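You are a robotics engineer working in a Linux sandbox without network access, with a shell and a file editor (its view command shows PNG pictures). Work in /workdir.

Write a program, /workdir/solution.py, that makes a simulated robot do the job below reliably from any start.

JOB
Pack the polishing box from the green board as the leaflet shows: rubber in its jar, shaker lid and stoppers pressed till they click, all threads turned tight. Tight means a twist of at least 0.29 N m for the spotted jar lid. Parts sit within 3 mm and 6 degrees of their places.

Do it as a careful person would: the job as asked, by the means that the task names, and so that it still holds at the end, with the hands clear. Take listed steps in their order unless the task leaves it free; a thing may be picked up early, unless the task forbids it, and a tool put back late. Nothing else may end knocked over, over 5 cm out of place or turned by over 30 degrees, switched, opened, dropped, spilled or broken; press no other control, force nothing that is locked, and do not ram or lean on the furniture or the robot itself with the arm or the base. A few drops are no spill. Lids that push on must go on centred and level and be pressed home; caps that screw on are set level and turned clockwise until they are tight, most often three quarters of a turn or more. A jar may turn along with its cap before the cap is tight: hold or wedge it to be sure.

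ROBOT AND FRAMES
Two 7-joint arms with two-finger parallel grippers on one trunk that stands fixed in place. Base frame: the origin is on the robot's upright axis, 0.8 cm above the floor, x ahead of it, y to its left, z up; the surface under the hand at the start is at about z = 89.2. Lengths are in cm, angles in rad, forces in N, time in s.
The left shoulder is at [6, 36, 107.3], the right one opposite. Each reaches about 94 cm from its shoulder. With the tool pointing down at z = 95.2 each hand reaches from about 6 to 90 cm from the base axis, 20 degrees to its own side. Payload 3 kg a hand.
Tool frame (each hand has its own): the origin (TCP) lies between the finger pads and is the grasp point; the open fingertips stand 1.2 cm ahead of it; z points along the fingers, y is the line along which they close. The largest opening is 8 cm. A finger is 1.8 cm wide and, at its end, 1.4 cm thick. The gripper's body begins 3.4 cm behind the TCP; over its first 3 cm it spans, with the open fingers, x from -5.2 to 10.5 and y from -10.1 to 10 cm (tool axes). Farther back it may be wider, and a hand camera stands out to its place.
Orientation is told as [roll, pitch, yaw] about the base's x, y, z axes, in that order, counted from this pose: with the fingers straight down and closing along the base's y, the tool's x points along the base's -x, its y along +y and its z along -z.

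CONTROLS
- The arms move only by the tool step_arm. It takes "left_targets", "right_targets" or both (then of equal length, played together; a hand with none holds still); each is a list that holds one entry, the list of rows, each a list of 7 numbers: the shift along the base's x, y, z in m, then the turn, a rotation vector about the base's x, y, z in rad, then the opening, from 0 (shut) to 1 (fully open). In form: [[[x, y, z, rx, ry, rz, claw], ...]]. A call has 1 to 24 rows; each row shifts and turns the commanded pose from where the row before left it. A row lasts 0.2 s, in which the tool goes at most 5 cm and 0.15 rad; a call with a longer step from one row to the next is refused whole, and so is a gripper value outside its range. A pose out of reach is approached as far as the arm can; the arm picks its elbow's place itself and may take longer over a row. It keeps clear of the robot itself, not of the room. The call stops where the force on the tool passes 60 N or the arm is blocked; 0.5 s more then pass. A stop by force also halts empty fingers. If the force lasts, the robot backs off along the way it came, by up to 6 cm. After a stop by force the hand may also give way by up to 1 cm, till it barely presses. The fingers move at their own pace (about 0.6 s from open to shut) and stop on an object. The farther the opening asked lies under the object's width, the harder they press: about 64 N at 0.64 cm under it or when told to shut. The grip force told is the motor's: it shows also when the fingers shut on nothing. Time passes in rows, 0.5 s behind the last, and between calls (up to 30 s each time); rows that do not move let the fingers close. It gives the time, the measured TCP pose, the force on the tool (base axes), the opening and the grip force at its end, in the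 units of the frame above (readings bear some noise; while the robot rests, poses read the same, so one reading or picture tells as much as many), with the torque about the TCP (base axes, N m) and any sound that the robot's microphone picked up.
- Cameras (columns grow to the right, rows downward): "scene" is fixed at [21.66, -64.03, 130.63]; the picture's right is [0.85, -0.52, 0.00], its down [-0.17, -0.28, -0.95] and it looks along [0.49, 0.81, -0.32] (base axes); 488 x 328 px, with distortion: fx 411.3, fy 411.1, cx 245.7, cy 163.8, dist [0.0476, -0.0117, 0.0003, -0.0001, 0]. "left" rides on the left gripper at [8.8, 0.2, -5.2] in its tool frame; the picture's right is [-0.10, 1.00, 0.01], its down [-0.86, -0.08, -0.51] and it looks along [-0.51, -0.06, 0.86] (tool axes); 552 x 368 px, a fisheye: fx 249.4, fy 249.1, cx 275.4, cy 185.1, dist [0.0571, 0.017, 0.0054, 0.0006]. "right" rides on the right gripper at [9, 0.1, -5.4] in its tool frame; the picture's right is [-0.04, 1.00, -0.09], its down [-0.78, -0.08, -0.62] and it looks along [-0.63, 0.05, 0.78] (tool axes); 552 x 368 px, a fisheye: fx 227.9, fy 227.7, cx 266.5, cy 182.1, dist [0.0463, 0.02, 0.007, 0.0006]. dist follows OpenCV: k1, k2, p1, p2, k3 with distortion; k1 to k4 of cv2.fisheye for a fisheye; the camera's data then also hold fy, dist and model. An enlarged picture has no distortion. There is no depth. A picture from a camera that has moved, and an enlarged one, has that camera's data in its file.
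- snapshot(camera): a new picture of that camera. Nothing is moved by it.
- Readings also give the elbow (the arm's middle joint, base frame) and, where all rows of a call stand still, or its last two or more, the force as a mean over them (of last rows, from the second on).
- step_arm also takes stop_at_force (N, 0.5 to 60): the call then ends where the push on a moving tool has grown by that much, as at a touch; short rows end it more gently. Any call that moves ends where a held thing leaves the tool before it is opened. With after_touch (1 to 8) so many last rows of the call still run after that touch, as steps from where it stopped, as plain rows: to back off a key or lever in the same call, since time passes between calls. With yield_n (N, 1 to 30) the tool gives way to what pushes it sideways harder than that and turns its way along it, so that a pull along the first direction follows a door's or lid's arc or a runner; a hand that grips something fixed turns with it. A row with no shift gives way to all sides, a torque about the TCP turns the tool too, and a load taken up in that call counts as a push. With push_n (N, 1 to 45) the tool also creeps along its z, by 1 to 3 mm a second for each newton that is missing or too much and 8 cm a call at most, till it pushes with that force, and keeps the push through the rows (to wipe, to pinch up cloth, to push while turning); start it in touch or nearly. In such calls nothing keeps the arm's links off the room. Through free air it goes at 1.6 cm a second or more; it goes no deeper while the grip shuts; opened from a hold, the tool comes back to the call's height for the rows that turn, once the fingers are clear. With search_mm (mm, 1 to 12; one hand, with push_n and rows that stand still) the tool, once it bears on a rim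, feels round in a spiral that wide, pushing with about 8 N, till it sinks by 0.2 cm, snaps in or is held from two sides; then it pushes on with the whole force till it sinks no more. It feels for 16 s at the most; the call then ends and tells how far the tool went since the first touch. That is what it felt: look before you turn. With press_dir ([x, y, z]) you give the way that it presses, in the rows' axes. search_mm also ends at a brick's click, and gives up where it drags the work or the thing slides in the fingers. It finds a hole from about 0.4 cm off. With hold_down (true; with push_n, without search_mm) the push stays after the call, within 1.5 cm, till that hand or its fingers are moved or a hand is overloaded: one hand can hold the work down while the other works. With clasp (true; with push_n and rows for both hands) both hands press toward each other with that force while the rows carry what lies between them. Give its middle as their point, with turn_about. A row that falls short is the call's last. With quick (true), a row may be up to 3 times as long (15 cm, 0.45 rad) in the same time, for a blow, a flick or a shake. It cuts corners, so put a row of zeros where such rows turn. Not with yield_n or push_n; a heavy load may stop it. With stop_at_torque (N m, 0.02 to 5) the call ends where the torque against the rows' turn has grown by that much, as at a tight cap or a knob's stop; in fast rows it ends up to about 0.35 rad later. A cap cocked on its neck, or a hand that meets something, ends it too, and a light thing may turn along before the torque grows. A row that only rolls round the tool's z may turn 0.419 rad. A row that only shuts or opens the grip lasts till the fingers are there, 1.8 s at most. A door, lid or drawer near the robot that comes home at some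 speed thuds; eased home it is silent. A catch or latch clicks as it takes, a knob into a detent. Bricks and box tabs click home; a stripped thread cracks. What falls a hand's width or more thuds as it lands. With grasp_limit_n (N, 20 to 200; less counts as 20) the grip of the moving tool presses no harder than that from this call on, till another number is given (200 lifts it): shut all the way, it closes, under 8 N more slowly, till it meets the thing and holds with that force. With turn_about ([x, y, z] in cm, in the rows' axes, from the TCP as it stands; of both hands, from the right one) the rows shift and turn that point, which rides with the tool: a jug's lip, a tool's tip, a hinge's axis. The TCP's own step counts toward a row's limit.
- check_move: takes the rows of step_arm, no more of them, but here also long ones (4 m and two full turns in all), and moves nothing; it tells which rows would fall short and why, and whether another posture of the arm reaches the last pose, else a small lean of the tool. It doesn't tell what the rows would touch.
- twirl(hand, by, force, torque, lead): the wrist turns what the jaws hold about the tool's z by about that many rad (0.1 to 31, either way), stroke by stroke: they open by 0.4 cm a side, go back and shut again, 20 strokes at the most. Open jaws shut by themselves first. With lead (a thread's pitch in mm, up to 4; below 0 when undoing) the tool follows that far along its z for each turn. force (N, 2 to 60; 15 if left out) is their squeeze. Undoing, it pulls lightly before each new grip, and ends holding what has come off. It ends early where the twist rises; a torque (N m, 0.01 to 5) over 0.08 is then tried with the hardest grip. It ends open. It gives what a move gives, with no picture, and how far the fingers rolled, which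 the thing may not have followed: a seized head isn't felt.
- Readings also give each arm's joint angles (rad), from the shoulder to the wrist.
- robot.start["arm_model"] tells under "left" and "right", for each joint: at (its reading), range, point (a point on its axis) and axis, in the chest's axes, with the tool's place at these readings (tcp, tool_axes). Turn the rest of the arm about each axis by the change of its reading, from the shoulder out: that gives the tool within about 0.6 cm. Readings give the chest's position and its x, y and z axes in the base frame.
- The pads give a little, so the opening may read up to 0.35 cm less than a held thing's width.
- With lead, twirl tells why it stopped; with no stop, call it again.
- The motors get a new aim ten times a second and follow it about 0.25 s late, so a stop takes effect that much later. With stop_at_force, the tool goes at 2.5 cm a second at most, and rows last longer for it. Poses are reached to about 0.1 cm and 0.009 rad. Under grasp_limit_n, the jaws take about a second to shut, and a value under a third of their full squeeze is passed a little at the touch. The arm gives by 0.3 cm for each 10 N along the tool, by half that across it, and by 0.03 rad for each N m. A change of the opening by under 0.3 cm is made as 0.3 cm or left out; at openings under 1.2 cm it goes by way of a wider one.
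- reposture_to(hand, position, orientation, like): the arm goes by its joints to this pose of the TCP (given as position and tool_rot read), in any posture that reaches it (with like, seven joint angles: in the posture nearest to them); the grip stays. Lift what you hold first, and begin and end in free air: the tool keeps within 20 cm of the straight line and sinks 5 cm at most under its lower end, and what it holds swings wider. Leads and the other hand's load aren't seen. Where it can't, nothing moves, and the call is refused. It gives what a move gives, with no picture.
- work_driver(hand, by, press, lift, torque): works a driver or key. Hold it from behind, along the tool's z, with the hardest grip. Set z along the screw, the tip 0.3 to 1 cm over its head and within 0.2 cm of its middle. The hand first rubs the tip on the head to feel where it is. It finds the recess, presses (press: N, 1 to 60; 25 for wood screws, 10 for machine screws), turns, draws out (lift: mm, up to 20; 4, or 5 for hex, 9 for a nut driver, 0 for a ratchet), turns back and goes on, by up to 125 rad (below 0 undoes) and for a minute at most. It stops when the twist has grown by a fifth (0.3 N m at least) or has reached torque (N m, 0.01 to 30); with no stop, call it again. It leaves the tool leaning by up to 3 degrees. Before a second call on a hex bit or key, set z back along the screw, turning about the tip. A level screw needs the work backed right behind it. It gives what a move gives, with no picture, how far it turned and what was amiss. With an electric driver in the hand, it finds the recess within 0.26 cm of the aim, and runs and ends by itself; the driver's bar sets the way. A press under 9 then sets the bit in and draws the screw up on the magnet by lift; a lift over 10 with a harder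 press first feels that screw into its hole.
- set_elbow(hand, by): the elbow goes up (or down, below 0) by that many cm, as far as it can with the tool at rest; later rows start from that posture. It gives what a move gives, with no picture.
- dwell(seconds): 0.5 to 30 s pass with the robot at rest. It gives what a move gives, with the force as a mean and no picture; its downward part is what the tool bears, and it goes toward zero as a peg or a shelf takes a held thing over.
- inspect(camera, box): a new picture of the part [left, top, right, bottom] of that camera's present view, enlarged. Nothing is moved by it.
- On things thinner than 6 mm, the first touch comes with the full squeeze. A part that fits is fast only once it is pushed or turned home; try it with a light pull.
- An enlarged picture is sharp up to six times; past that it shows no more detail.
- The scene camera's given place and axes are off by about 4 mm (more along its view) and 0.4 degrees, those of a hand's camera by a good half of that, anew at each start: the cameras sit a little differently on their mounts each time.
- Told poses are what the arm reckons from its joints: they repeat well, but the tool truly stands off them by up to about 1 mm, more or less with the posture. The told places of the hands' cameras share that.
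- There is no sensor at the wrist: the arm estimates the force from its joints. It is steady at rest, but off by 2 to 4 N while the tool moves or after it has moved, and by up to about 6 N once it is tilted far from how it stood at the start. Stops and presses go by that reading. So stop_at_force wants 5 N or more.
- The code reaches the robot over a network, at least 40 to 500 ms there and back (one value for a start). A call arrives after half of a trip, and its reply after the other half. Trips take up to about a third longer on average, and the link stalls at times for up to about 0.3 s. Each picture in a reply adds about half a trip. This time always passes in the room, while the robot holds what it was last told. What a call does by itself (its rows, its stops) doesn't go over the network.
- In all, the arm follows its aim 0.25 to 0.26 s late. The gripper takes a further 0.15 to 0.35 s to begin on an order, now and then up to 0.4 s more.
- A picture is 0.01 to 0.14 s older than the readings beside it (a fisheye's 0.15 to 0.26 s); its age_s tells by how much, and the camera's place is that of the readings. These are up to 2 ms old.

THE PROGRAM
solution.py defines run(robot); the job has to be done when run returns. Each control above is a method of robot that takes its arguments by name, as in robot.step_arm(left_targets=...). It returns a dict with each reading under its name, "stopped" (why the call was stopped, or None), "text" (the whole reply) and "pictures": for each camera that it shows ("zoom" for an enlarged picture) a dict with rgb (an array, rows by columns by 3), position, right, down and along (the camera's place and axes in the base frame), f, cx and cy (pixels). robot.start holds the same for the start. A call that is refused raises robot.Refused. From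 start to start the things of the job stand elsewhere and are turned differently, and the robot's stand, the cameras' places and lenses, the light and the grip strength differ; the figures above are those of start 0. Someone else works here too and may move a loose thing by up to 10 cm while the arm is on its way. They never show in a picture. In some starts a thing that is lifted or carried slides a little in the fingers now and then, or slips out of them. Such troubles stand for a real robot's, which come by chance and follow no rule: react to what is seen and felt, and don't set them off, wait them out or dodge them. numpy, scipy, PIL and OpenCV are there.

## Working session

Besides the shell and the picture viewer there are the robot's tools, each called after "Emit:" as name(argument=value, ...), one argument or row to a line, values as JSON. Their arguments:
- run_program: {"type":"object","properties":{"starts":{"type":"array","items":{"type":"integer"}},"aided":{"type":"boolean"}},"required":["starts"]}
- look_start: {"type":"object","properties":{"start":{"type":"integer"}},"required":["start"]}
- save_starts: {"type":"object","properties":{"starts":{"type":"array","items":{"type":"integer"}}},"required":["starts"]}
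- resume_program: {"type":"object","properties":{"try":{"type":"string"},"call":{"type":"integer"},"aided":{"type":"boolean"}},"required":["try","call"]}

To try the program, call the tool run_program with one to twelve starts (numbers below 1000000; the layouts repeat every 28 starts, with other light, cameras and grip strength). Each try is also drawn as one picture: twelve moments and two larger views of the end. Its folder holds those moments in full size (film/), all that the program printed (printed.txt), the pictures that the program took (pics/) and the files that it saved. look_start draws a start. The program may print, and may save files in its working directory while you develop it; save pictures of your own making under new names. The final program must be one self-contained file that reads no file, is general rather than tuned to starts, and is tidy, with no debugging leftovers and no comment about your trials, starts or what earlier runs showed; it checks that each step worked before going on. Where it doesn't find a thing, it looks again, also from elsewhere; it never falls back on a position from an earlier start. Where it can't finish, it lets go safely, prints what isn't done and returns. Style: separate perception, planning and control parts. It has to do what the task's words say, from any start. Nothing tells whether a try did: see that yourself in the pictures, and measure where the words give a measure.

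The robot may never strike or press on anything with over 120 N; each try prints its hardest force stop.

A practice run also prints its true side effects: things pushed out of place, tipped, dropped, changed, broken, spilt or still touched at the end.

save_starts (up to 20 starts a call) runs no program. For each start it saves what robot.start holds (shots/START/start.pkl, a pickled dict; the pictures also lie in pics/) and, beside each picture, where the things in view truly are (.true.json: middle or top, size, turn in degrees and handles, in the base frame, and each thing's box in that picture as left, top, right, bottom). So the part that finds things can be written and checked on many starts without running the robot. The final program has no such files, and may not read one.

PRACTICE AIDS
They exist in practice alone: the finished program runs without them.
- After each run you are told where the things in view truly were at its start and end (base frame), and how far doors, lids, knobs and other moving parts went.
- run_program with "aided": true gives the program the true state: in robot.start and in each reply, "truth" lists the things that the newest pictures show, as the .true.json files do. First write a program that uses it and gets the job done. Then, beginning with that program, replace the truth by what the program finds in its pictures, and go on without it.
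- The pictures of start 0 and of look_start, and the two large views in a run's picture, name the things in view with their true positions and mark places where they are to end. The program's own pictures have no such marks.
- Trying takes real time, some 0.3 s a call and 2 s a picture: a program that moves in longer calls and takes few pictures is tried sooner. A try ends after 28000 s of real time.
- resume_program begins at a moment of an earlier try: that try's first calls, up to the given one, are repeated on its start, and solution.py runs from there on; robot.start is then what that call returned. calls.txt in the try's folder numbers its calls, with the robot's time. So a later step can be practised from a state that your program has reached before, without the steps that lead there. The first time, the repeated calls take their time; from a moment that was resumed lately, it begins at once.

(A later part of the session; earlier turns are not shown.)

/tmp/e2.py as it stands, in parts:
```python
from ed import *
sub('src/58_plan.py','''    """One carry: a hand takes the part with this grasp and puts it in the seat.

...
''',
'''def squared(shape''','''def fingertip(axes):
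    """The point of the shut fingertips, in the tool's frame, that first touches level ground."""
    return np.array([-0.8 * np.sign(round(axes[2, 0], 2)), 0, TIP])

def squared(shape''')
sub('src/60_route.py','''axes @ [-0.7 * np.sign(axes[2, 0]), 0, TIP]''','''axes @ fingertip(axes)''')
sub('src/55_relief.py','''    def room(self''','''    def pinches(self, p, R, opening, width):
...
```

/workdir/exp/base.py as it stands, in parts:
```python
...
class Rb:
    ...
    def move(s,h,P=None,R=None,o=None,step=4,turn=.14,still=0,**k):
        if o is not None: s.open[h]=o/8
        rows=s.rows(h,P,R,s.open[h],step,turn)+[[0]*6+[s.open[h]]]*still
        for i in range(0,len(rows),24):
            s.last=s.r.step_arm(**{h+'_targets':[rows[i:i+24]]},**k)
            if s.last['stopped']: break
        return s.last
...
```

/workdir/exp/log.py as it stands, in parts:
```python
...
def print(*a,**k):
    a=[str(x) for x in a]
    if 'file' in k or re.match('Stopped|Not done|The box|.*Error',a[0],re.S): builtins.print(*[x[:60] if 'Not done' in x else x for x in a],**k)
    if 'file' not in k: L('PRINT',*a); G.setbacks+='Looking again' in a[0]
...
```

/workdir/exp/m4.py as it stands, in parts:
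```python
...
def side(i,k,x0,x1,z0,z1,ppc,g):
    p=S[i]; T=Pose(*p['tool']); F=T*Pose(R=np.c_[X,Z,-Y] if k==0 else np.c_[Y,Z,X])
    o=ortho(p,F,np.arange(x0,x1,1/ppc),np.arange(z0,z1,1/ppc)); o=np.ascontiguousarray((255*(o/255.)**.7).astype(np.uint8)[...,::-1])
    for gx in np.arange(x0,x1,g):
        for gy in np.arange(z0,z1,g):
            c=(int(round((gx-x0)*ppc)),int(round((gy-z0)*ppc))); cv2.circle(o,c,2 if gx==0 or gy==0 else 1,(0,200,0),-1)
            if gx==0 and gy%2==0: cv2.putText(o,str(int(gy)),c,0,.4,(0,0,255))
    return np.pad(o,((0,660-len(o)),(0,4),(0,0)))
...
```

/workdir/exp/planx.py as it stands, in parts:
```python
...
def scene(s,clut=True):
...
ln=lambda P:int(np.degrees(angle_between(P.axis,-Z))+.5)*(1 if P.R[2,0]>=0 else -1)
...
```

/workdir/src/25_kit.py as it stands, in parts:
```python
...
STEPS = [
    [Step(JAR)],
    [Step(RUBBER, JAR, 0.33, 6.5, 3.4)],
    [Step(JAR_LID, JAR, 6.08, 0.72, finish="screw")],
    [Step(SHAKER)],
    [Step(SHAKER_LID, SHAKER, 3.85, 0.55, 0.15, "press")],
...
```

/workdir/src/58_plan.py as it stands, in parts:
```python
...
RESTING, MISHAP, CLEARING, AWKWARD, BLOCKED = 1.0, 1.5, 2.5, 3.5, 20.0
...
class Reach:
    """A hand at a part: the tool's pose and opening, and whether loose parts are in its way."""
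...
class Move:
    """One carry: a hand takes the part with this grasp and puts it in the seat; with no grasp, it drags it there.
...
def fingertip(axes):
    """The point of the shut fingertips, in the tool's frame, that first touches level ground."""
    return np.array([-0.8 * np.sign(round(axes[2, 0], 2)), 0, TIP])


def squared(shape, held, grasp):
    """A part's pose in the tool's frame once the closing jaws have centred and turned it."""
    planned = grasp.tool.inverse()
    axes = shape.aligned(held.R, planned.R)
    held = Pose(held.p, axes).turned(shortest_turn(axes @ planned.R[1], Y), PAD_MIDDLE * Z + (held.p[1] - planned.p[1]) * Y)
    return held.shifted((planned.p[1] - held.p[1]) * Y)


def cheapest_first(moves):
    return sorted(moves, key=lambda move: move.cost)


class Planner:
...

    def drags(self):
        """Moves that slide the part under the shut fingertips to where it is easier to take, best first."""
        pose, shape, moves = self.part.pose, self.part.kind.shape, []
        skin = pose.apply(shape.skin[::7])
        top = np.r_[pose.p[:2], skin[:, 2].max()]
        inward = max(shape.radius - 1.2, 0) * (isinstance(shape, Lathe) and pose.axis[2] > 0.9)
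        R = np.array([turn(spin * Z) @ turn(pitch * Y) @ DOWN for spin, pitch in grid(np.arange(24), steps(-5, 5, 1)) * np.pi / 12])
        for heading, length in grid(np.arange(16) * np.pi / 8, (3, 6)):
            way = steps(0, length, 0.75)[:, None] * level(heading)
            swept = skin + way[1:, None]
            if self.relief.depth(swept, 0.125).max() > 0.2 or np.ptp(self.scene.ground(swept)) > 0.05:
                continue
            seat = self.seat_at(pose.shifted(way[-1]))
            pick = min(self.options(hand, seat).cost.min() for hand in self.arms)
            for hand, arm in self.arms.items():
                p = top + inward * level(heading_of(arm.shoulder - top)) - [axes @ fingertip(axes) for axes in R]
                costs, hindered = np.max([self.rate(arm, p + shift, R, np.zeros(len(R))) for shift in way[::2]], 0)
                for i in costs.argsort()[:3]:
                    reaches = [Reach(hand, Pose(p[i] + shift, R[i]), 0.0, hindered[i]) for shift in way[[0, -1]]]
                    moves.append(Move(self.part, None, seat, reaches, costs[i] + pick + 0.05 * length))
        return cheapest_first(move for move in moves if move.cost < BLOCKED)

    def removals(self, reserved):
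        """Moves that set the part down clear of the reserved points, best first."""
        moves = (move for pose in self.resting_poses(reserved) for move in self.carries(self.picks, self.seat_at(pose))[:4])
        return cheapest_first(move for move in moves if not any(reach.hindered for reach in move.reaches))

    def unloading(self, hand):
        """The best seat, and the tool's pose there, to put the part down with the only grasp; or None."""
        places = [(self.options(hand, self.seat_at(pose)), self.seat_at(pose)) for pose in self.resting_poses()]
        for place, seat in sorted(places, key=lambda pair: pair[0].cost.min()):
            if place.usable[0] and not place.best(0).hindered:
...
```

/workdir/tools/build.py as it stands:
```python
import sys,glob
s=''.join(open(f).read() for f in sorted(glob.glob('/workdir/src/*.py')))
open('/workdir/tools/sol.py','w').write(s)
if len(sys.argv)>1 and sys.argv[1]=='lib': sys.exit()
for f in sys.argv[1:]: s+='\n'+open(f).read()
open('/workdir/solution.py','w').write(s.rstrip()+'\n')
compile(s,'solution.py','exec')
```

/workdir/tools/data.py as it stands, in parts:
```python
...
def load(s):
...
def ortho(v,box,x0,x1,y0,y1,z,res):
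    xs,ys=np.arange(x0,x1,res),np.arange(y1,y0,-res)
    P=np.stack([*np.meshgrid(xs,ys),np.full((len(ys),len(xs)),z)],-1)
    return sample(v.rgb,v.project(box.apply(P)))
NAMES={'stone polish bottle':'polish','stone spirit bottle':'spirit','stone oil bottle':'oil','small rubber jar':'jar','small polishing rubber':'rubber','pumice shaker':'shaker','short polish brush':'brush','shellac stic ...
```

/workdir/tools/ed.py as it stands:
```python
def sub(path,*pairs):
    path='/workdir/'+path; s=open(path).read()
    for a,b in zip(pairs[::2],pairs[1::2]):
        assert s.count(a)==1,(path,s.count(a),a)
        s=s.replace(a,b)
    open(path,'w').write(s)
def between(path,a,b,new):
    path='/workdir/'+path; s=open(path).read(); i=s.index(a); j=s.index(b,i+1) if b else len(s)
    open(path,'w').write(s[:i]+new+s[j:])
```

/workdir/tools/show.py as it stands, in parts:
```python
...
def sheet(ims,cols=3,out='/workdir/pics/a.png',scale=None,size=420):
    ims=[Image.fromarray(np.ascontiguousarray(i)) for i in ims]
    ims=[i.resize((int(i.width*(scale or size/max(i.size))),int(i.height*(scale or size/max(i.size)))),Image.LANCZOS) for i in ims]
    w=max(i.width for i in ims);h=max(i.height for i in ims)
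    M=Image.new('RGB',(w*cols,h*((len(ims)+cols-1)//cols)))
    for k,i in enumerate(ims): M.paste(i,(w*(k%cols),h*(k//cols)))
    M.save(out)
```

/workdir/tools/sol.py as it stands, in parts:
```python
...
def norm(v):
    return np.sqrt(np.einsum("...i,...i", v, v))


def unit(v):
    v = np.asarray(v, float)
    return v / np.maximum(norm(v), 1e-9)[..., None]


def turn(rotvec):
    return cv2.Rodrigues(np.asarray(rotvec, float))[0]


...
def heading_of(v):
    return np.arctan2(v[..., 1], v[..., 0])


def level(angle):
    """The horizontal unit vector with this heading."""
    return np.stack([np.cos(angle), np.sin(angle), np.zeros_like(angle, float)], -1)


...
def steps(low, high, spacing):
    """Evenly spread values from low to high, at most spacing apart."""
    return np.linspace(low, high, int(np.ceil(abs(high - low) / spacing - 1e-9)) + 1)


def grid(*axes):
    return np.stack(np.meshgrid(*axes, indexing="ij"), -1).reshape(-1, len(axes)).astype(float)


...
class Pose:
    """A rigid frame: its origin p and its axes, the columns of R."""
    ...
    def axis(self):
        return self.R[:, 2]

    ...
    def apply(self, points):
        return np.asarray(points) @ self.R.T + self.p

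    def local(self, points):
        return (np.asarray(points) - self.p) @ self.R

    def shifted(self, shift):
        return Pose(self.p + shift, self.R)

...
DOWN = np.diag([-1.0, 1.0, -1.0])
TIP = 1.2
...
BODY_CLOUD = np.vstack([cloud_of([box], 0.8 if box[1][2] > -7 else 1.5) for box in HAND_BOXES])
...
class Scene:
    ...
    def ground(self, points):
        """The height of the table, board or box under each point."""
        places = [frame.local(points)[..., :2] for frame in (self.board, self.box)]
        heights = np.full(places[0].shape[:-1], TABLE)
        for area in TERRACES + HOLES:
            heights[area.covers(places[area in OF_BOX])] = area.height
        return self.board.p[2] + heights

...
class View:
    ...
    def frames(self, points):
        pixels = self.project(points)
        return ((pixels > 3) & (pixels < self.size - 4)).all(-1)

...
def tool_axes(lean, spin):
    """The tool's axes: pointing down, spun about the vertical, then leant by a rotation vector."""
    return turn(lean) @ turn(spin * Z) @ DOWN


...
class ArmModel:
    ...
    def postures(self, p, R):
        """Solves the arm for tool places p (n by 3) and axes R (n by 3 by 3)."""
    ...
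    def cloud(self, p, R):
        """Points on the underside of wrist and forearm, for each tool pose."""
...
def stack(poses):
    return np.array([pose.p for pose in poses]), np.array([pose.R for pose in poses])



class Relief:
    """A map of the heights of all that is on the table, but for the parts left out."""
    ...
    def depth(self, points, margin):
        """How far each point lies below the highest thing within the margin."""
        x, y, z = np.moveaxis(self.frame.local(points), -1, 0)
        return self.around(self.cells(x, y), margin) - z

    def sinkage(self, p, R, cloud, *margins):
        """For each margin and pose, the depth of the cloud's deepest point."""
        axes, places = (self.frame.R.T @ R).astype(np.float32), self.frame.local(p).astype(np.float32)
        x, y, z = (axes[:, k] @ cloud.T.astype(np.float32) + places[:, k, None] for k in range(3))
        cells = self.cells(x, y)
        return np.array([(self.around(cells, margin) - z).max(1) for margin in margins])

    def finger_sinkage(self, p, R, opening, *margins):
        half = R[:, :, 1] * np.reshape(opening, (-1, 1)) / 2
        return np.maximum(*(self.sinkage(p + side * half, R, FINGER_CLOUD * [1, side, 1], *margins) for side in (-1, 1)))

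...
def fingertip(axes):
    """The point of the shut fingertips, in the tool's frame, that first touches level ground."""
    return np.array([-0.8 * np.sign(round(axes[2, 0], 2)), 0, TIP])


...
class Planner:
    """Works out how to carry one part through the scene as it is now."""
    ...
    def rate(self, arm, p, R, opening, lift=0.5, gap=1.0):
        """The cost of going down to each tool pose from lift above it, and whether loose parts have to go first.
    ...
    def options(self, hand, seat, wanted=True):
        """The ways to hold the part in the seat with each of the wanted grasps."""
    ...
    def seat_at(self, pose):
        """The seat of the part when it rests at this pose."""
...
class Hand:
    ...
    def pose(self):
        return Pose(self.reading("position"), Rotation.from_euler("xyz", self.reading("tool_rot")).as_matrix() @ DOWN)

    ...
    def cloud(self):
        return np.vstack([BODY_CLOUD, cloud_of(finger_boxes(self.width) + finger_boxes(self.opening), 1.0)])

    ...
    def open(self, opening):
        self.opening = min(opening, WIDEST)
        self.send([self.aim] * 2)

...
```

```bash
cd /workdir && cat tools/ed.py && grep -c "def drags" src/58_plan.py; grep -n "height - h for" src/25_kit.py; python3 - <<'E'
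s=open('/tmp/e2.py').read()
s=s.replace(s[s.index("sub('src/25_kit.py'"):s.index("sub('src/58_plan.py'")],'')
s=s.replace("""def squared(shape''',
'''axes @ [-0.7""","""def squared(shape''')
sub('src/60_route.py','''axes @ [-0.7""")
open('/tmp/e2.py','w').write(s)
E
./py /tmp/e2.py && ./py tools/build.py lib && (./py exp/planx.py 1 15 16 | cut -c1-330; INV=1 ./py exp/planx.py 3 6 | cut -c1-230)
```

```text
def sub(path,*pairs):
    path='/workdir/'+path; s=open(path).read()
    for a,b in zip(pairs[::2],pairs[1::2]):
        assert s.count(a)==1,(path,s.count(a),a)
        s=s.replace(a,b)
    open(path,'w').write(s)
def between(path,a,b,new):
    path='/workdir/'+path; s=open(path).read(); i=s.index(a); j=s.index(b,i+1) if b else len(s)
    open(path,'w').write(s[:i]+new+s[j:])
0
140:                [Band(2 * r, (0, height), (*heights, *(height - h for h in heights)))], tilts=(0, 180, 90), clarity=clarity)
{'spirit bottle': 164, 'oil bottle': 169, 'polish bottle': 154, 'spotted jar lid': 288, 'cork block': 450, 'shellac stick': 572, 'shaker': 75, 'jar': 66, 'shaker lid': 276, 'brush': 316, 'rubber': 69, 'stopper': 472} 1.318246841430664
1: |jar l0,0:0.9 |rubber l0,0:4.0 |jar lid l5,23:1.3 |shaker l-7,-8:1.6 |shaker lid l-23,-23:2.8 |stick DRAG[-1.2  2.8]l-15,-15:2.0 l0,0:7.5 r45,-45:4.7 |block r-22,68:4.9 |polish l-8,-8:0.9 |spirit r7,8:0.8 |oil r7,8:0.8 |stopper l0,0:1.2 |stopper r45,-23:6.7 r30,-60:3.3 |stopper r45,-23:6.5 l-23,68:3.3 |brush l8,8:0.7 33s
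15: |jar l22,23:1.3 |rubber l7,8:4.3 |jar lid l0,0:1.5 |shaker l0,0:1.4 |shaker lid NONE |stick spir>r0,0:0.8 poli>r7,8:0.9 r45,-45:4.5 |block r-22,68:4.5 l0,0:0.7 |polish l-8,-8:0.9 |spirit l-8,-8:0.9 |oil l-7,-8:0.9 |stopper l-7,-8:1.5 |stopper l7,8:1.5 |stopper l7,8:1.6 |brush l15,15:0.9 28s
16: |jar r0,0:0.9 |rubber l7,8:4.1 |jar lid NONE |shaker l7,8:1.5 |shaker lid l0,0:2.2 |stick r0,0:7.0 l45,-45:3.8 |block r8,8:0.9 |polish r7,8:0.8 |spirit r7,8:0.8 |oil r7,8:0.8 |stopper r0,0:1.5 |stopper l45,-23:7.0 r45,-45:3.1 |stopper r15,15:1.5 |brush r-8,-8:0.7 20s
{'spirit bottle': 164, 'oil bottle': 169, 'polish bottle': 154, 'spotted jar lid': 288, 'cork block': 450, 'shellac stick': 572, 'shaker': 75, 'jar': 66, 'shaker lid': 276, 'brush': 316, 'rubber': 69, 'stopper': 472} 1.25223660469
3: |jar l8,8:0.9 |rubber l0,0:4.0 |jar lid l-25,46:6.8 l39,-53:2.4 |shaker l15,15:1.5 |shaker lid DRAG[-1.9  2.3]l15,15:0.5 DRAG[0.3 3. ]l15,15:0.5 DRAG[-2.3 -1.9]l0,0:0.5 DRAG[1.4 2.7]l0,0:0.5 DRAG[ 3.  -0.3]l0,0:0.5 DRAG[-3.   0
6: |jar l22,23:1.3 |rubber l0,0:4.2 |jar lid brus>l-60,30:2.8 l-30,60:6.9 l46,-45:2.4 |shaker l15,15:1.3 |shaker lid DRAG[ 0.6 -2.9]l-15,-15:0.9 DRAG[ 2.5 -1.6]l0,0:0.6 DRAG[2.5 1.7]l0,0:0.5 DRAG[-2.5 -1.7]l0,0:0.4 DRAG[2.5 1.7]l0
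```

```bash
cd /workdir && cat > exp/why3.py <<'E'
import sys; sys.path.insert(0,'exp')
from planx import *
np.set_printoptions(precision=2,suppress=True,linewidth=200)
for s,i in ((15,8),(16,3)):
    sc=scene(s); part=sc.parts[i]; self=Planner(sc,ARMS,part); pose,shape=part.pose,part.kind.shape
    skin = pose.apply(shape.skin[::7]); top = np.r_[pose.p[:2], skin[:, 2].max()]; inward=shape.radius-1.2
    G=grid(np.arange(24), steps(-5, 5, 1))* np.pi / 12
    R = np.array([turn(spin * Z) @ turn(pitch * Y) @ DOWN for spin, pitch in G])
    for h,arm in ARMS.items():
        p = top + inward * level(heading_of(arm.shoulder - top)) - [axes @ fingertip(axes) for axes in R]
        c,_=self.rate(arm,p,R,np.zeros(len(R)))
        for k in c.argsort()[:3]:
            S=p[k:k+1],R[k:k+1]; print(s,h,np.degrees(G[k]),c[k].round(2),arm.postures(*S).spare,self.cleared.sinkage(*S,BODY_CLOUD,0,.5)[:,0],self.cleared.depth(arm.cloud(*S),1).max().round(1))
    for heading, length in grid(np.arange(16) * np.pi / 8, (3, 6, 9)):
        way = steps(0, length, 0.75)[:, None] * level(heading); swept = skin + way[1:, None]
        if self.relief.depth(swept, 0.125).max() > 0.2 or np.ptp(sc.ground(swept)) > 0.05: continue
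        o=self.options('left', self.seat_at(pose.shifted(way[-1])))
        if o.cost.min()<21.5: print('  ',np.degrees(heading),length,o.cost.min().round(2),norm(pose.p+way[-1]-ARMS['left'].shoulder).round(1))
E
./py exp/why3.py
```

```text
15 left [180.  45.] 22.15 [0.75] [1.46 1.92] -2.0
15 left [150.  60.] 22.39 [0.56] [2.32 2.32] -4.7
15 left [195.  45.] 22.51 [0.47] [2.21 2.51] 0.3
15 right [225.  60.] 48.24 [-24.24] [10.14 11.19] 5.5
15 right [ 45. -60.] 48.24 [-24.24] [10.14 11.19] 5.5
15 right [ 60. -75.] 48.25 [-24.25] [13.5  14.78] 3.3
   135.0 6.0 20.99 90.3
   225.0 3.0 21.4 92.1
   247.49999999999997 3.0 5.9 93.0
   270.0 3.0 21.18 94.2
16 left [315. -45.] 22.0 [1.37] [1.66 1.66] -6.2
16 left [165.  45.] 22.15 [1.99] [1.92 1.92] -1.8
16 left [150.  45.] 22.15 [2.08] [1.46 1.92] -2.7
16 right [180.  45.] 21.74 [2.23] [-0.88  1.23] 0.0
16 right [165.  45.] 21.98 [0.87] [1.63 1.63] -2.9
16 right [150.  60.] 22.56 [-0.03] [2.3 2.6] 1.0
   247.49999999999997 3.0 21.11 93.8
```

```bash
cd /workdir && cat > exp/why4.py <<'E'
import sys; sys.path.insert(0,'exp')
from planx import *
np.set_printoptions(precision=1,suppress=True,linewidth=200)
ims=[]
for s,i in ((15,8),(16,3)):
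    sc=scene(s); p=sc.parts[i]; V,box,T=load(s); c=sc.board.apply([-33,10,0])
    print(s,[(t['name'],sc.board.local(t['centre']),t['size']) for t in T if norm(np.array(t['centre'])-c)<22 and t['name'] not in NAMES],[sc.board.local(a.shoulder) for a in ARMS.values()])
    v=max([v for v in V if v.frames(c) and v.tag!='box'],key=lambda v:unit(v.pose.p-c)[2]); ims.append(ortho(v,sc.board,-50,-15,-7,28,-.6,35/420).astype(np.uint8))
    r=Relief(sc,p); h=r.heights; im=cv2.applyColorMap((255*((h+1.2)/15).clip(0,1)**.5).astype(np.uint8),cv2.COLORMAP_TURBO)[...,::-1].copy()
    q=((sc.board.local(p.pose.apply(p.kind.shape.skin))[:,:2]+Relief.HALF)/Relief.CELL).astype(int); im[q[:,0],q[:,1]]=255; a,b=((np.array([-50,-7])+Relief.HALF)*8).astype(int)
    ims.append(cv2.resize(im[a:a+280,b:b+280].transpose(1,0,2)[::-1],(420,420),interpolation=0)); print(h[a+30:a+140,b+60:b+170].max())
sheet(ims,cols=4)
E
./py exp/why4.py
```

```text
Traceback (most recent call last):
  File "/workdir/exp/why4.py", line 7, in <module>
    print(s,[(t['name'],sc.board.local(t['centre']),t['size']) for t in T if norm(np.array(t['centre'])-c)<22 and t['name'] not in NAMES],[sc.board.local(a.shoulder) for a in ARMS.values()])
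                                                    ~^^^^^^^^
KeyError: 'size'
```

View /workdir/pics/a.png

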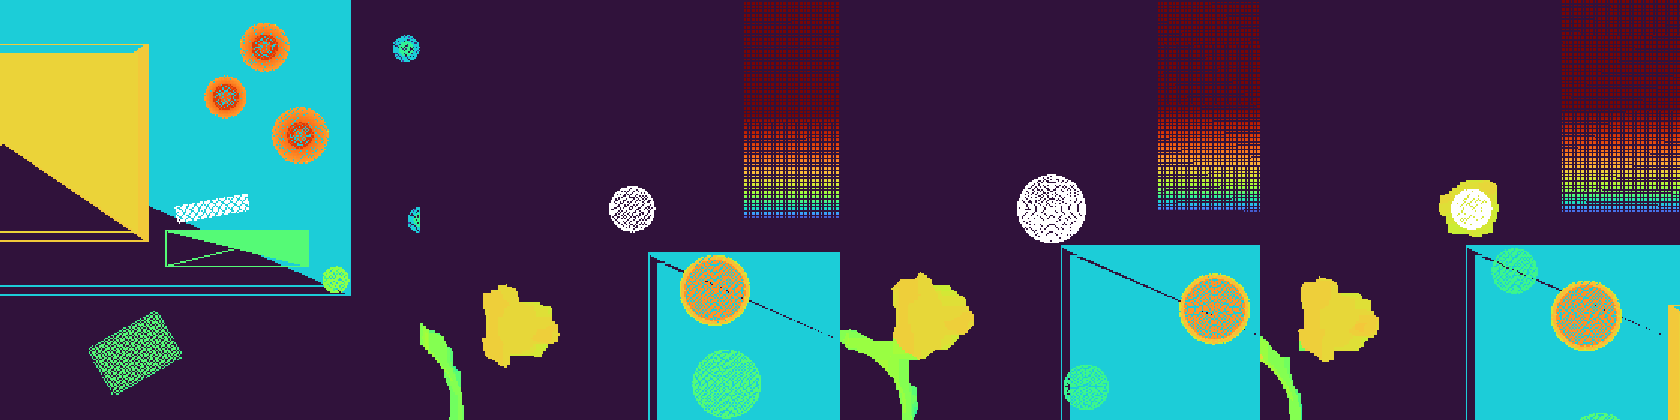

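```bash
cd /workdir && sed -i "s/t\['size'\]/t.get('size')/" exp/why4.py && ./py exp/why4.py
```

```text
15 [('checked polishing rubber', array([-39.2,   7.2,   1. ]), None)] [array([ -2.3, -71.5,  16.3]), array([ 66.9, -51.7,  16.3])]
4.7310343
16 [('checked polishing rubber', array([-39.3,   7.3,   1. ]), None), ('polish dish', array([-48. ,  -1.1,   0.5]), [12.8, 12.5, 3.5])] [array([-21.2, -75.7,  15.2]), array([ 41.6, -40.6,  15.2])]
5.027586
```

View /workdir/pics/a.png

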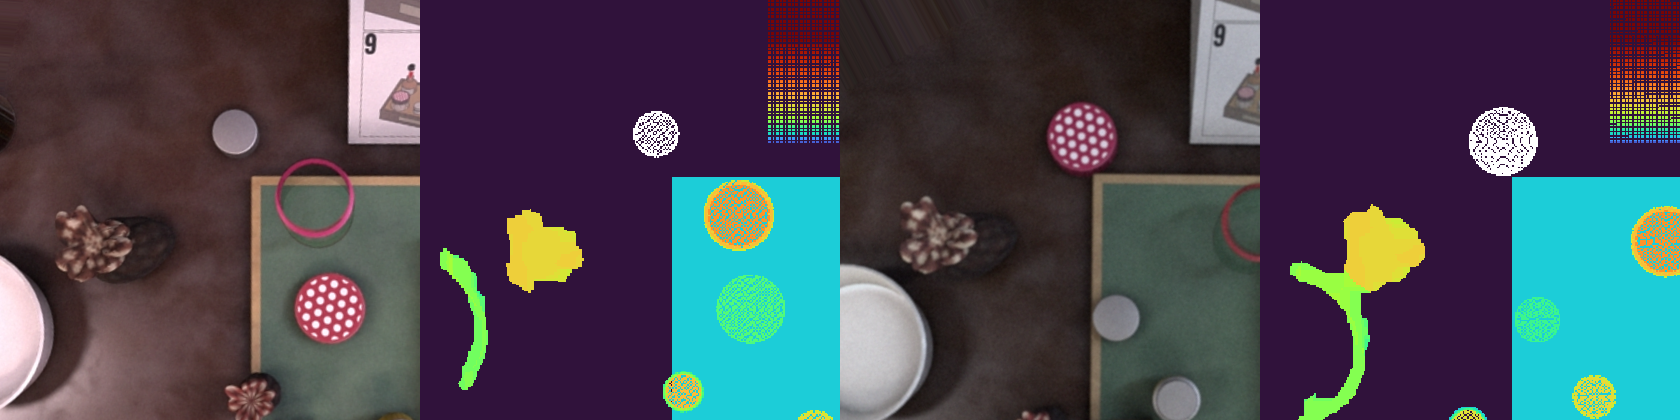

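```bash
cd /workdir && cat > /tmp/e3.py <<'E'
from ed import *
sub('src/25_kit.py','''(*heights, *(height - h for h in heights)))], tilts''','''(*heights, *(height - h for h in heights)), (0.0, 0.45))],
                tilts''')
between('src/58_plan.py','    def drags(self):','    def removals(','''    def drags(self):
        """Moves that slide the part under the shut fingertips to where it is easier to take, best first."""
        pose, moves = self.part.pose, []
        skin, touches = pose.apply(self.part.kind.shape.skin[::7]), {hand: self.touches(hand) for hand in self.arms}
        for heading, length in grid(np.arange(24) * np.pi / 12, (2, 4, 6)):
            way = steps(0, length, 0.5)[:, None] * level(heading)
            swept, seat = skin + way[1:, None], self.seat_at(pose.shifted(way[-1]))
            if self.relief.depth(swept, 0).max() > 0.2 or np.ptp(self.scene.ground(swept)) > 0.05:
                continue
            pick = min(self.options(hand, seat).cost.min() for hand in self.arms)
            for hand, (p, R) in touches.items():
                costs, hindered = np.max([self.rate(self.arms[hand], p + shift, R, np.zeros(len(R))) for shift in way[::2]], 0)
                for i in costs.argsort()[:3]:
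                    reaches = [Reach(hand, Pose(p[i] + shift, R[i]), 0.0, hindered[i]) for shift in way[[0, -1]]]
                    moves.append(Move(self.part, None, seat, reaches, costs[i] + pick + 0.05 * length))
        return cheapest_first(move for move in moves if move.cost < BLOCKED)

    def touches(self, hand):
        """The hand's best tool places and axes for bearing on the part's top; on a wide top, on the near side."""
        arm, pose, shape = self.arms[hand], self.part.pose, self.part.kind.shape
        outward = heading_of(pose.p - arm.shoulder)
        top = np.r_[pose.p[:2], pose.apply(shape.skin)[:, 2].max()]
        if isinstance(shape, Lathe) and pose.axis[2] > 0.9:
            top -= max(shape.radius - 1.2, 0) * level(outward)
        R = np.array([tool_axes(lean * level(outward - np.pi / 2 + aside), spin) for lean, aside, spin in
                      grid(steps(0, 0.9, 0.13), steps(-1.2, 1.2, 0.2), np.arange(36) * np.pi / 18)])
        p = top - [axes @ fingertip(axes) for axes in R]
        best = self.rate(arm, p, R, np.zeros(len(R)))[0].argsort()[:150]
        return p[best], R[best]

''')
sub('src/58_plan.py','''    return np.array([-0.8 * np.sign(round(axes[2, 0], 2)), 0, TIP])''','''    return np.clip(-20 * axes[2], -1, 1) * [0.75, 1.1, TIP]''')
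E
./py /tmp/e3.py && ./py tools/build.py lib && ./py exp/planx.py 1 15 16 22 2>&1| cut -c1-200
```

```text
{'spirit bottle': 164, 'oil bottle': 169, 'polish bottle': 154, 'spotted jar lid': 576, 'cork block': 450, 'shellac stick': 572, 'shaker': 75, 'jar': 66, 'shaker lid': 508, 'brush': 316, 'rubber': 69,
1: |jar l0,0:0.9 |rubber l0,0:4.0 |jar lid l5,23:1.3 |shaker l-7,-8:1.6 |shaker lid l-23,-23:2.8 |stick DRAG[-0.8  1.8]l7,7:1.3 l0,0:7.5 r45,-45:4.7 |block r-22,68:4.9 |polish l-8,-8:0.9 |spirit r7,8:
15: |jar l22,23:1.3 |rubber l7,8:4.3 |jar lid l0,0:1.5 |shaker l0,0:1.4 |shaker lid NONE |stick spir>r0,0:0.8 poli>r7,8:0.9 r45,-45:4.5 |block r-22,68:4.5 l0,0:0.7 |polish l-8,-8:0.9 |spirit l-8,-8:0.
16: |jar r0,0:0.9 |rubber l7,8:4.1 |jar lid DRAG[ 4.  -0.1]r37,37:3.8 r38,37:3.2 |shaker l7,8:1.5 |shaker lid l0,0:2.2 |stick r0,0:7.0 l45,-45:3.8 |block r8,8:0.9 |polish r7,8:0.8 |spirit r7,8:0.8 |oi
multiprocessing.pool.RemoteTraceback: 
"""
Traceback (most recent call last):
  File "/workdir/exp/planx.py", line 17, in one
    sc=scene(s); out=f'{s}:'; t0=time.time()
  File "/workdir/exp/planx.py", line 6, in scene
    cal,box=pickle.load(open(RUNS[s]+'/cal.pkl','rb')); sc=Scene(); sc.board=sc.box=box; sc.leaflet=box*Pose([0,23.7,12.05])
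                             ~~~~^^^
KeyError: 22
"""

The above exception was the direct cause of the following exception:

Traceback (most recent call last):
  File "/workdir/exp/planx.py", line 34, in <module>
    for o in P.imap(one,[int(a) for a in sys.argv[1:]] or sorted(RUNS)): print(o,flush=True)
             ~~~~~~^^^^^^^^^^^^^^^^^^^^^^^^^^^^^^^^^^^^^^^^^^^^^^^^^^^^
KeyError: 22
```

```bash
cd /workdir && cat > exp/why3.py <<'E'
import sys; sys.path.insert(0,'exp')
from planx import *
np.set_printoptions(precision=2,suppress=True,linewidth=200)
for s,i in ((15,8),):
    sc=scene(s)
    for step in sum(STEPS[:4],[]):
        p=[p for p in sc.parts if p.kind is step.kind][0]; p.pose=sc.box*step.place; p.packed=True
    part=sc.parts[i]; self=Planner(sc,ARMS,part); pose,shape=part.pose,part.kind.shape
    skin = pose.apply(shape.skin[::7]); arm=ARMS['left']; p,R=self.touches('left'); c,_=self.rate(arm,p,R,np.zeros(len(R)))
    def info(S,o): return [np.round(x,2) for x in (arm.postures(*S).spare,self.relief.finger_sinkage(*S,o,.125)[0],self.relief.sinkage(*S,BODY_CLOUD,0,.5)[:,0],self.relief.depth(arm.cloud(*S),1).max())]
    print((c<20).sum())
    for k in c.argsort()[:3]: print(c[k].round(2),ln(Pose(p[k],R[k])),info((p[k:k+1],R[k:k+1]),0))
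    for heading, length in grid(np.arange(24) * np.pi / 12, (2,4, 6)):
        way = steps(0, length, 0.5)[:, None] * level(heading); swept = skin + way[1:, None]
        if self.relief.depth(swept, 0).max() > 0.2 or np.ptp(sc.ground(swept)) > 0.05: continue
        o=self.options('left', self.seat_at(pose.shifted(way[-1]))); T=o.best(o.cost.min(1).argmin()).tool
        if o.cost.min()<21.2: print('  ',sc.board.R.T@way[-1],o.cost.min().round(2),norm(pose.p+way[-1]-arm.shoulder).round(1),ln(T),info(stack([T]),4.3),np.max([self.rate(arm,p+w,R,np.zeros(len(R)))[0] for w in way[::2]],0).min().round(2))
E
./py exp/why3.py
```

```text
1
5.92 44 [array([0.39]), array([-0.91], dtype=float32), array([-0.53, -0.38], dtype=float32), np.float64(3.6)]
21.03 44 [array([0.44]), array([-0.91], dtype=float32), array([0.05, 0.05], dtype=float32), np.float64(5.39)]
21.24 52 [array([1.15]), array([-0.89], dtype=float32), array([0.4, 0.4], dtype=float32), np.float64(7.05)]
   [-2.91 -5.25  0.  ] 20.98 90.3 38 [array([1.27]), array([-0.01], dtype=float32), array([-0.5, -0.5], dtype=float32), np.float64(0.25)] 21.38
   [-1.45 -5.82  0.  ] 2.52 89.2 30 [array([0.63]), array([-0.22], dtype=float32), array([-1.58, -1.58], dtype=float32), np.float64(-3.02)] 21.23
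   [ 3.88 -0.97  0.  ] 20.91 92.2 38 [array([0.8]), array([-0.19], dtype=float32), array([-0.67, -0.15], dtype=float32), np.float64(-1.0)] 21.34
   [ 5.82 -1.45  0.  ] 2.96 91.3 30 [array([0.38]), array([-0.22], dtype=float32), array([-1.58, -1.33], dtype=float32), np.float64(-1.07)] 21.34
   [4.   0.07 0.  ] 20.98 93.2 38 [array([0.28]), array([-0.02], dtype=float32), array([-0.5, -0.5], dtype=float32), np.float64(-2.36)] 21.34
   [3.85 1.1  0.  ] 21.15 94.2 45 [array([-0.09]), array([-0.17], dtype=float32), array([0.25, 0.25], dtype=float32), np.float64(-0.13)] 21.34
```

```bash
cd /workdir && ./py - <<'E'
from ed import *
sub('src/58_plan.py','max(shape.radius - 1.2, 0)','max(shape.radius - 0.7 * shape.height, 0)','grid(steps(0, 0.9, 0.13), steps(-1.2, 1.2, 0.2), np.arange(36) * np.pi / 18)','grid(steps(0, 0.9, 0.06), steps(-0.9, 0.9, 0.13), np.arange(48) * np.pi / 24)')
E
./py tools/build.py lib; time ./py exp/why3.py;  ./py exp/planx.py 15 16 2>&1| cut -c1-200
```

```text
1
6.41 41 [array([0.44]), array([-0.94], dtype=float32), array([-0.76, -0.7 ], dtype=float32), np.float64(4.24)]
20.89 41 [array([0.48]), array([-0.94], dtype=float32), array([-0.88, -0.19], dtype=float32), np.float64(3.51)]
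20.92 41 [array([0.26]), array([-0.92], dtype=float32), array([-0.91, -0.14], dtype=float32), np.float64(0.57)]
   [-2.91 -5.25  0.  ] 20.98 90.3 38 [array([1.27]), array([-0.01], dtype=float32), array([-0.5, -0.5], dtype=float32), np.float64(0.25)] 21.17
   [-1.45 -5.82  0.  ] 2.52 89.2 30 [array([0.63]), array([-0.22], dtype=float32), array([-1.58, -1.58], dtype=float32), np.float64(-3.02)] 21.13
   [ 3.88 -0.97  0.  ] 20.91 92.2 38 [array([0.8]), array([-0.19], dtype=float32), array([-0.67, -0.15], dtype=float32), np.float64(-1.0)] 21.25
   [ 5.82 -1.45  0.  ] 2.96 91.3 30 [array([0.38]), array([-0.22], dtype=float32), array([-1.58, -1.33], dtype=float32), np.float64(-1.07)] 21.25
   [4.   0.07 0.  ] 20.98 93.2 38 [array([0.28]), array([-0.02], dtype=float32), array([-0.5, -0.5], dtype=float32), np.float64(-2.36)] 21.25
   [3.85 1.1  0.  ] 21.15 94.2 45 [array([-0.09]), array([-0.17], dtype=float32), array([0.25, 0.25], dtype=float32), np.float64(-0.13)] 21.25
{'spirit bottle': 164, 'oil bottle': 169, 'polish bottle': 154, 'spotted jar lid': 576, 'cork block': 450, 'shellac stick': 572, 'shaker': 75, 'jar': 66, 'shaker lid': 508, 'brush': 316, 'rubber': 69,
15: |jar l22,23:1.3 |rubber l7,8:4.3 |jar lid l0,0:1.5 |shaker l0,0:1.4 |shaker lid NONE |stick spir>r0,0:0.8 poli>r7,8:0.9 r45,-45:4.5 |block r-22,68:4.5 l0,0:0.7 |polish l-8,-8:0.9 |spirit l-8,-8:0.
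16: |jar r0,0:0.9 |rubber l7,8:4.1 |jar lid DRAG[ 4.  -0.1]r34,34:3.7 r38,37:3.2 |shaker l7,8:1.5 |shaker lid l0,0:2.2 |stick r0,0:7.0 l45,-45:3.8 |block r8,8:0.9 |polish r7,8:0.8 |spirit r7,8:0.8 |oi
real	0m5.171s
user	0m4.650s
sys	0m0.497s
```

```bash
cd /workdir && cat >> exp/why3.py <<'E'
    r=self.cleared
    def worst(pts,m): d=r.depth(pts,m); return d.max().round(2),sc.board.local(pts[d.argmax()]).round(1)
    for sh in ([0,0,0],[1.9,-.5,0],[3.9,-1,0],[5.8,-1.45,0],[-.5,-1.9,0],[-1.45,-5.8,0]):
        w=sc.board.R@sh; cc=self.rate(arm,p+w,R,np.zeros(len(R)))[0]; print(sh,(cc<20).sum())
        for k in c.argsort()[:2]:
            T=Pose(p[k]+w,R[k]); print('    ',cc[k].round(2),'body',*worst(T.apply(BODY_CLOUD),.5),T.local(sc.board.apply(worst(T.apply(BODY_CLOUD),.5)[1])).round(1),'link',*worst(arm.cloud(*stack([T]))[0],1.0))
E
./py exp/why3.py | tail -18
```

```text
[0, 0, 0] 1
     6.41 body -0.7 [-40.2  10.5   5.1] [ -2.1 -10.3  -4. ] link -5.51 [-27.2  -6.5   8.1]
     20.89 body -0.19 [-39.6   9.6   4.6] [ -2.1 -10.3  -3.4] link -2.08 [-12.7  -2.6   7.1]
[1.9, -0.5, 0] 3
     4.92 body -0.76 [-18.3  12.2   0.8] [-2.  10.3 -3.4] link -1.45 [-10.4  -3.2  11.1]
     5.31 body -0.49 [-37.7   9.1   4.6] [ -2.1 -10.3  -3.4] link -0.32 [-10.3  -3.9  10. ]
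[3.9, -1, 0] 3
     21.76 body -0.76 [-16.3  11.7   0.8] [-2.  10.3 -3.4] link 1.91 [-9.8 -3.9  7.8]
     22.2 body -0.77 [-15.9  13.    0.8] [-2.1 10.3 -3.4] link 3.0 [-9.9 -4.7  6.7]
[5.8, -1.45, 0] 1
     21.86 body -0.76 [-14.4  11.2   0.8] [-2.1 10.3 -3.4] link 2.15 [-8.3 -4.8  7.5]
     22.26 body 0.61 [-12.3   8.2   4.4] [-3.2 10.4 -9.2] link 3.16 [-8.6 -5.6  6.5]
[-0.5, -1.9, 0] 0
     21.14 body 0.24 [-38.5   9.2   4.2] [-2.1 -7.9 -3.4] link -5.52 [-27.5  -8.3   8.1]
     21.15 body 0.25 [-37.8   8.2   4.2] [-2.1 -7.9 -3.4] link -4.95 [-12.5  -8.6  10. ]
[-1.45, -5.8, 0] 4
     inf body 0.98 [-37.1   5.5   3.7] [-2.1 -5.5 -3.4] link -3.69 [-25.   -9.1   6.3]
     21.24 body 0.4 [-37.3   5.2   4.3] [-1.4 -6.3 -3.4] link -3.8 [-25.7  -9.4   6.4]
```

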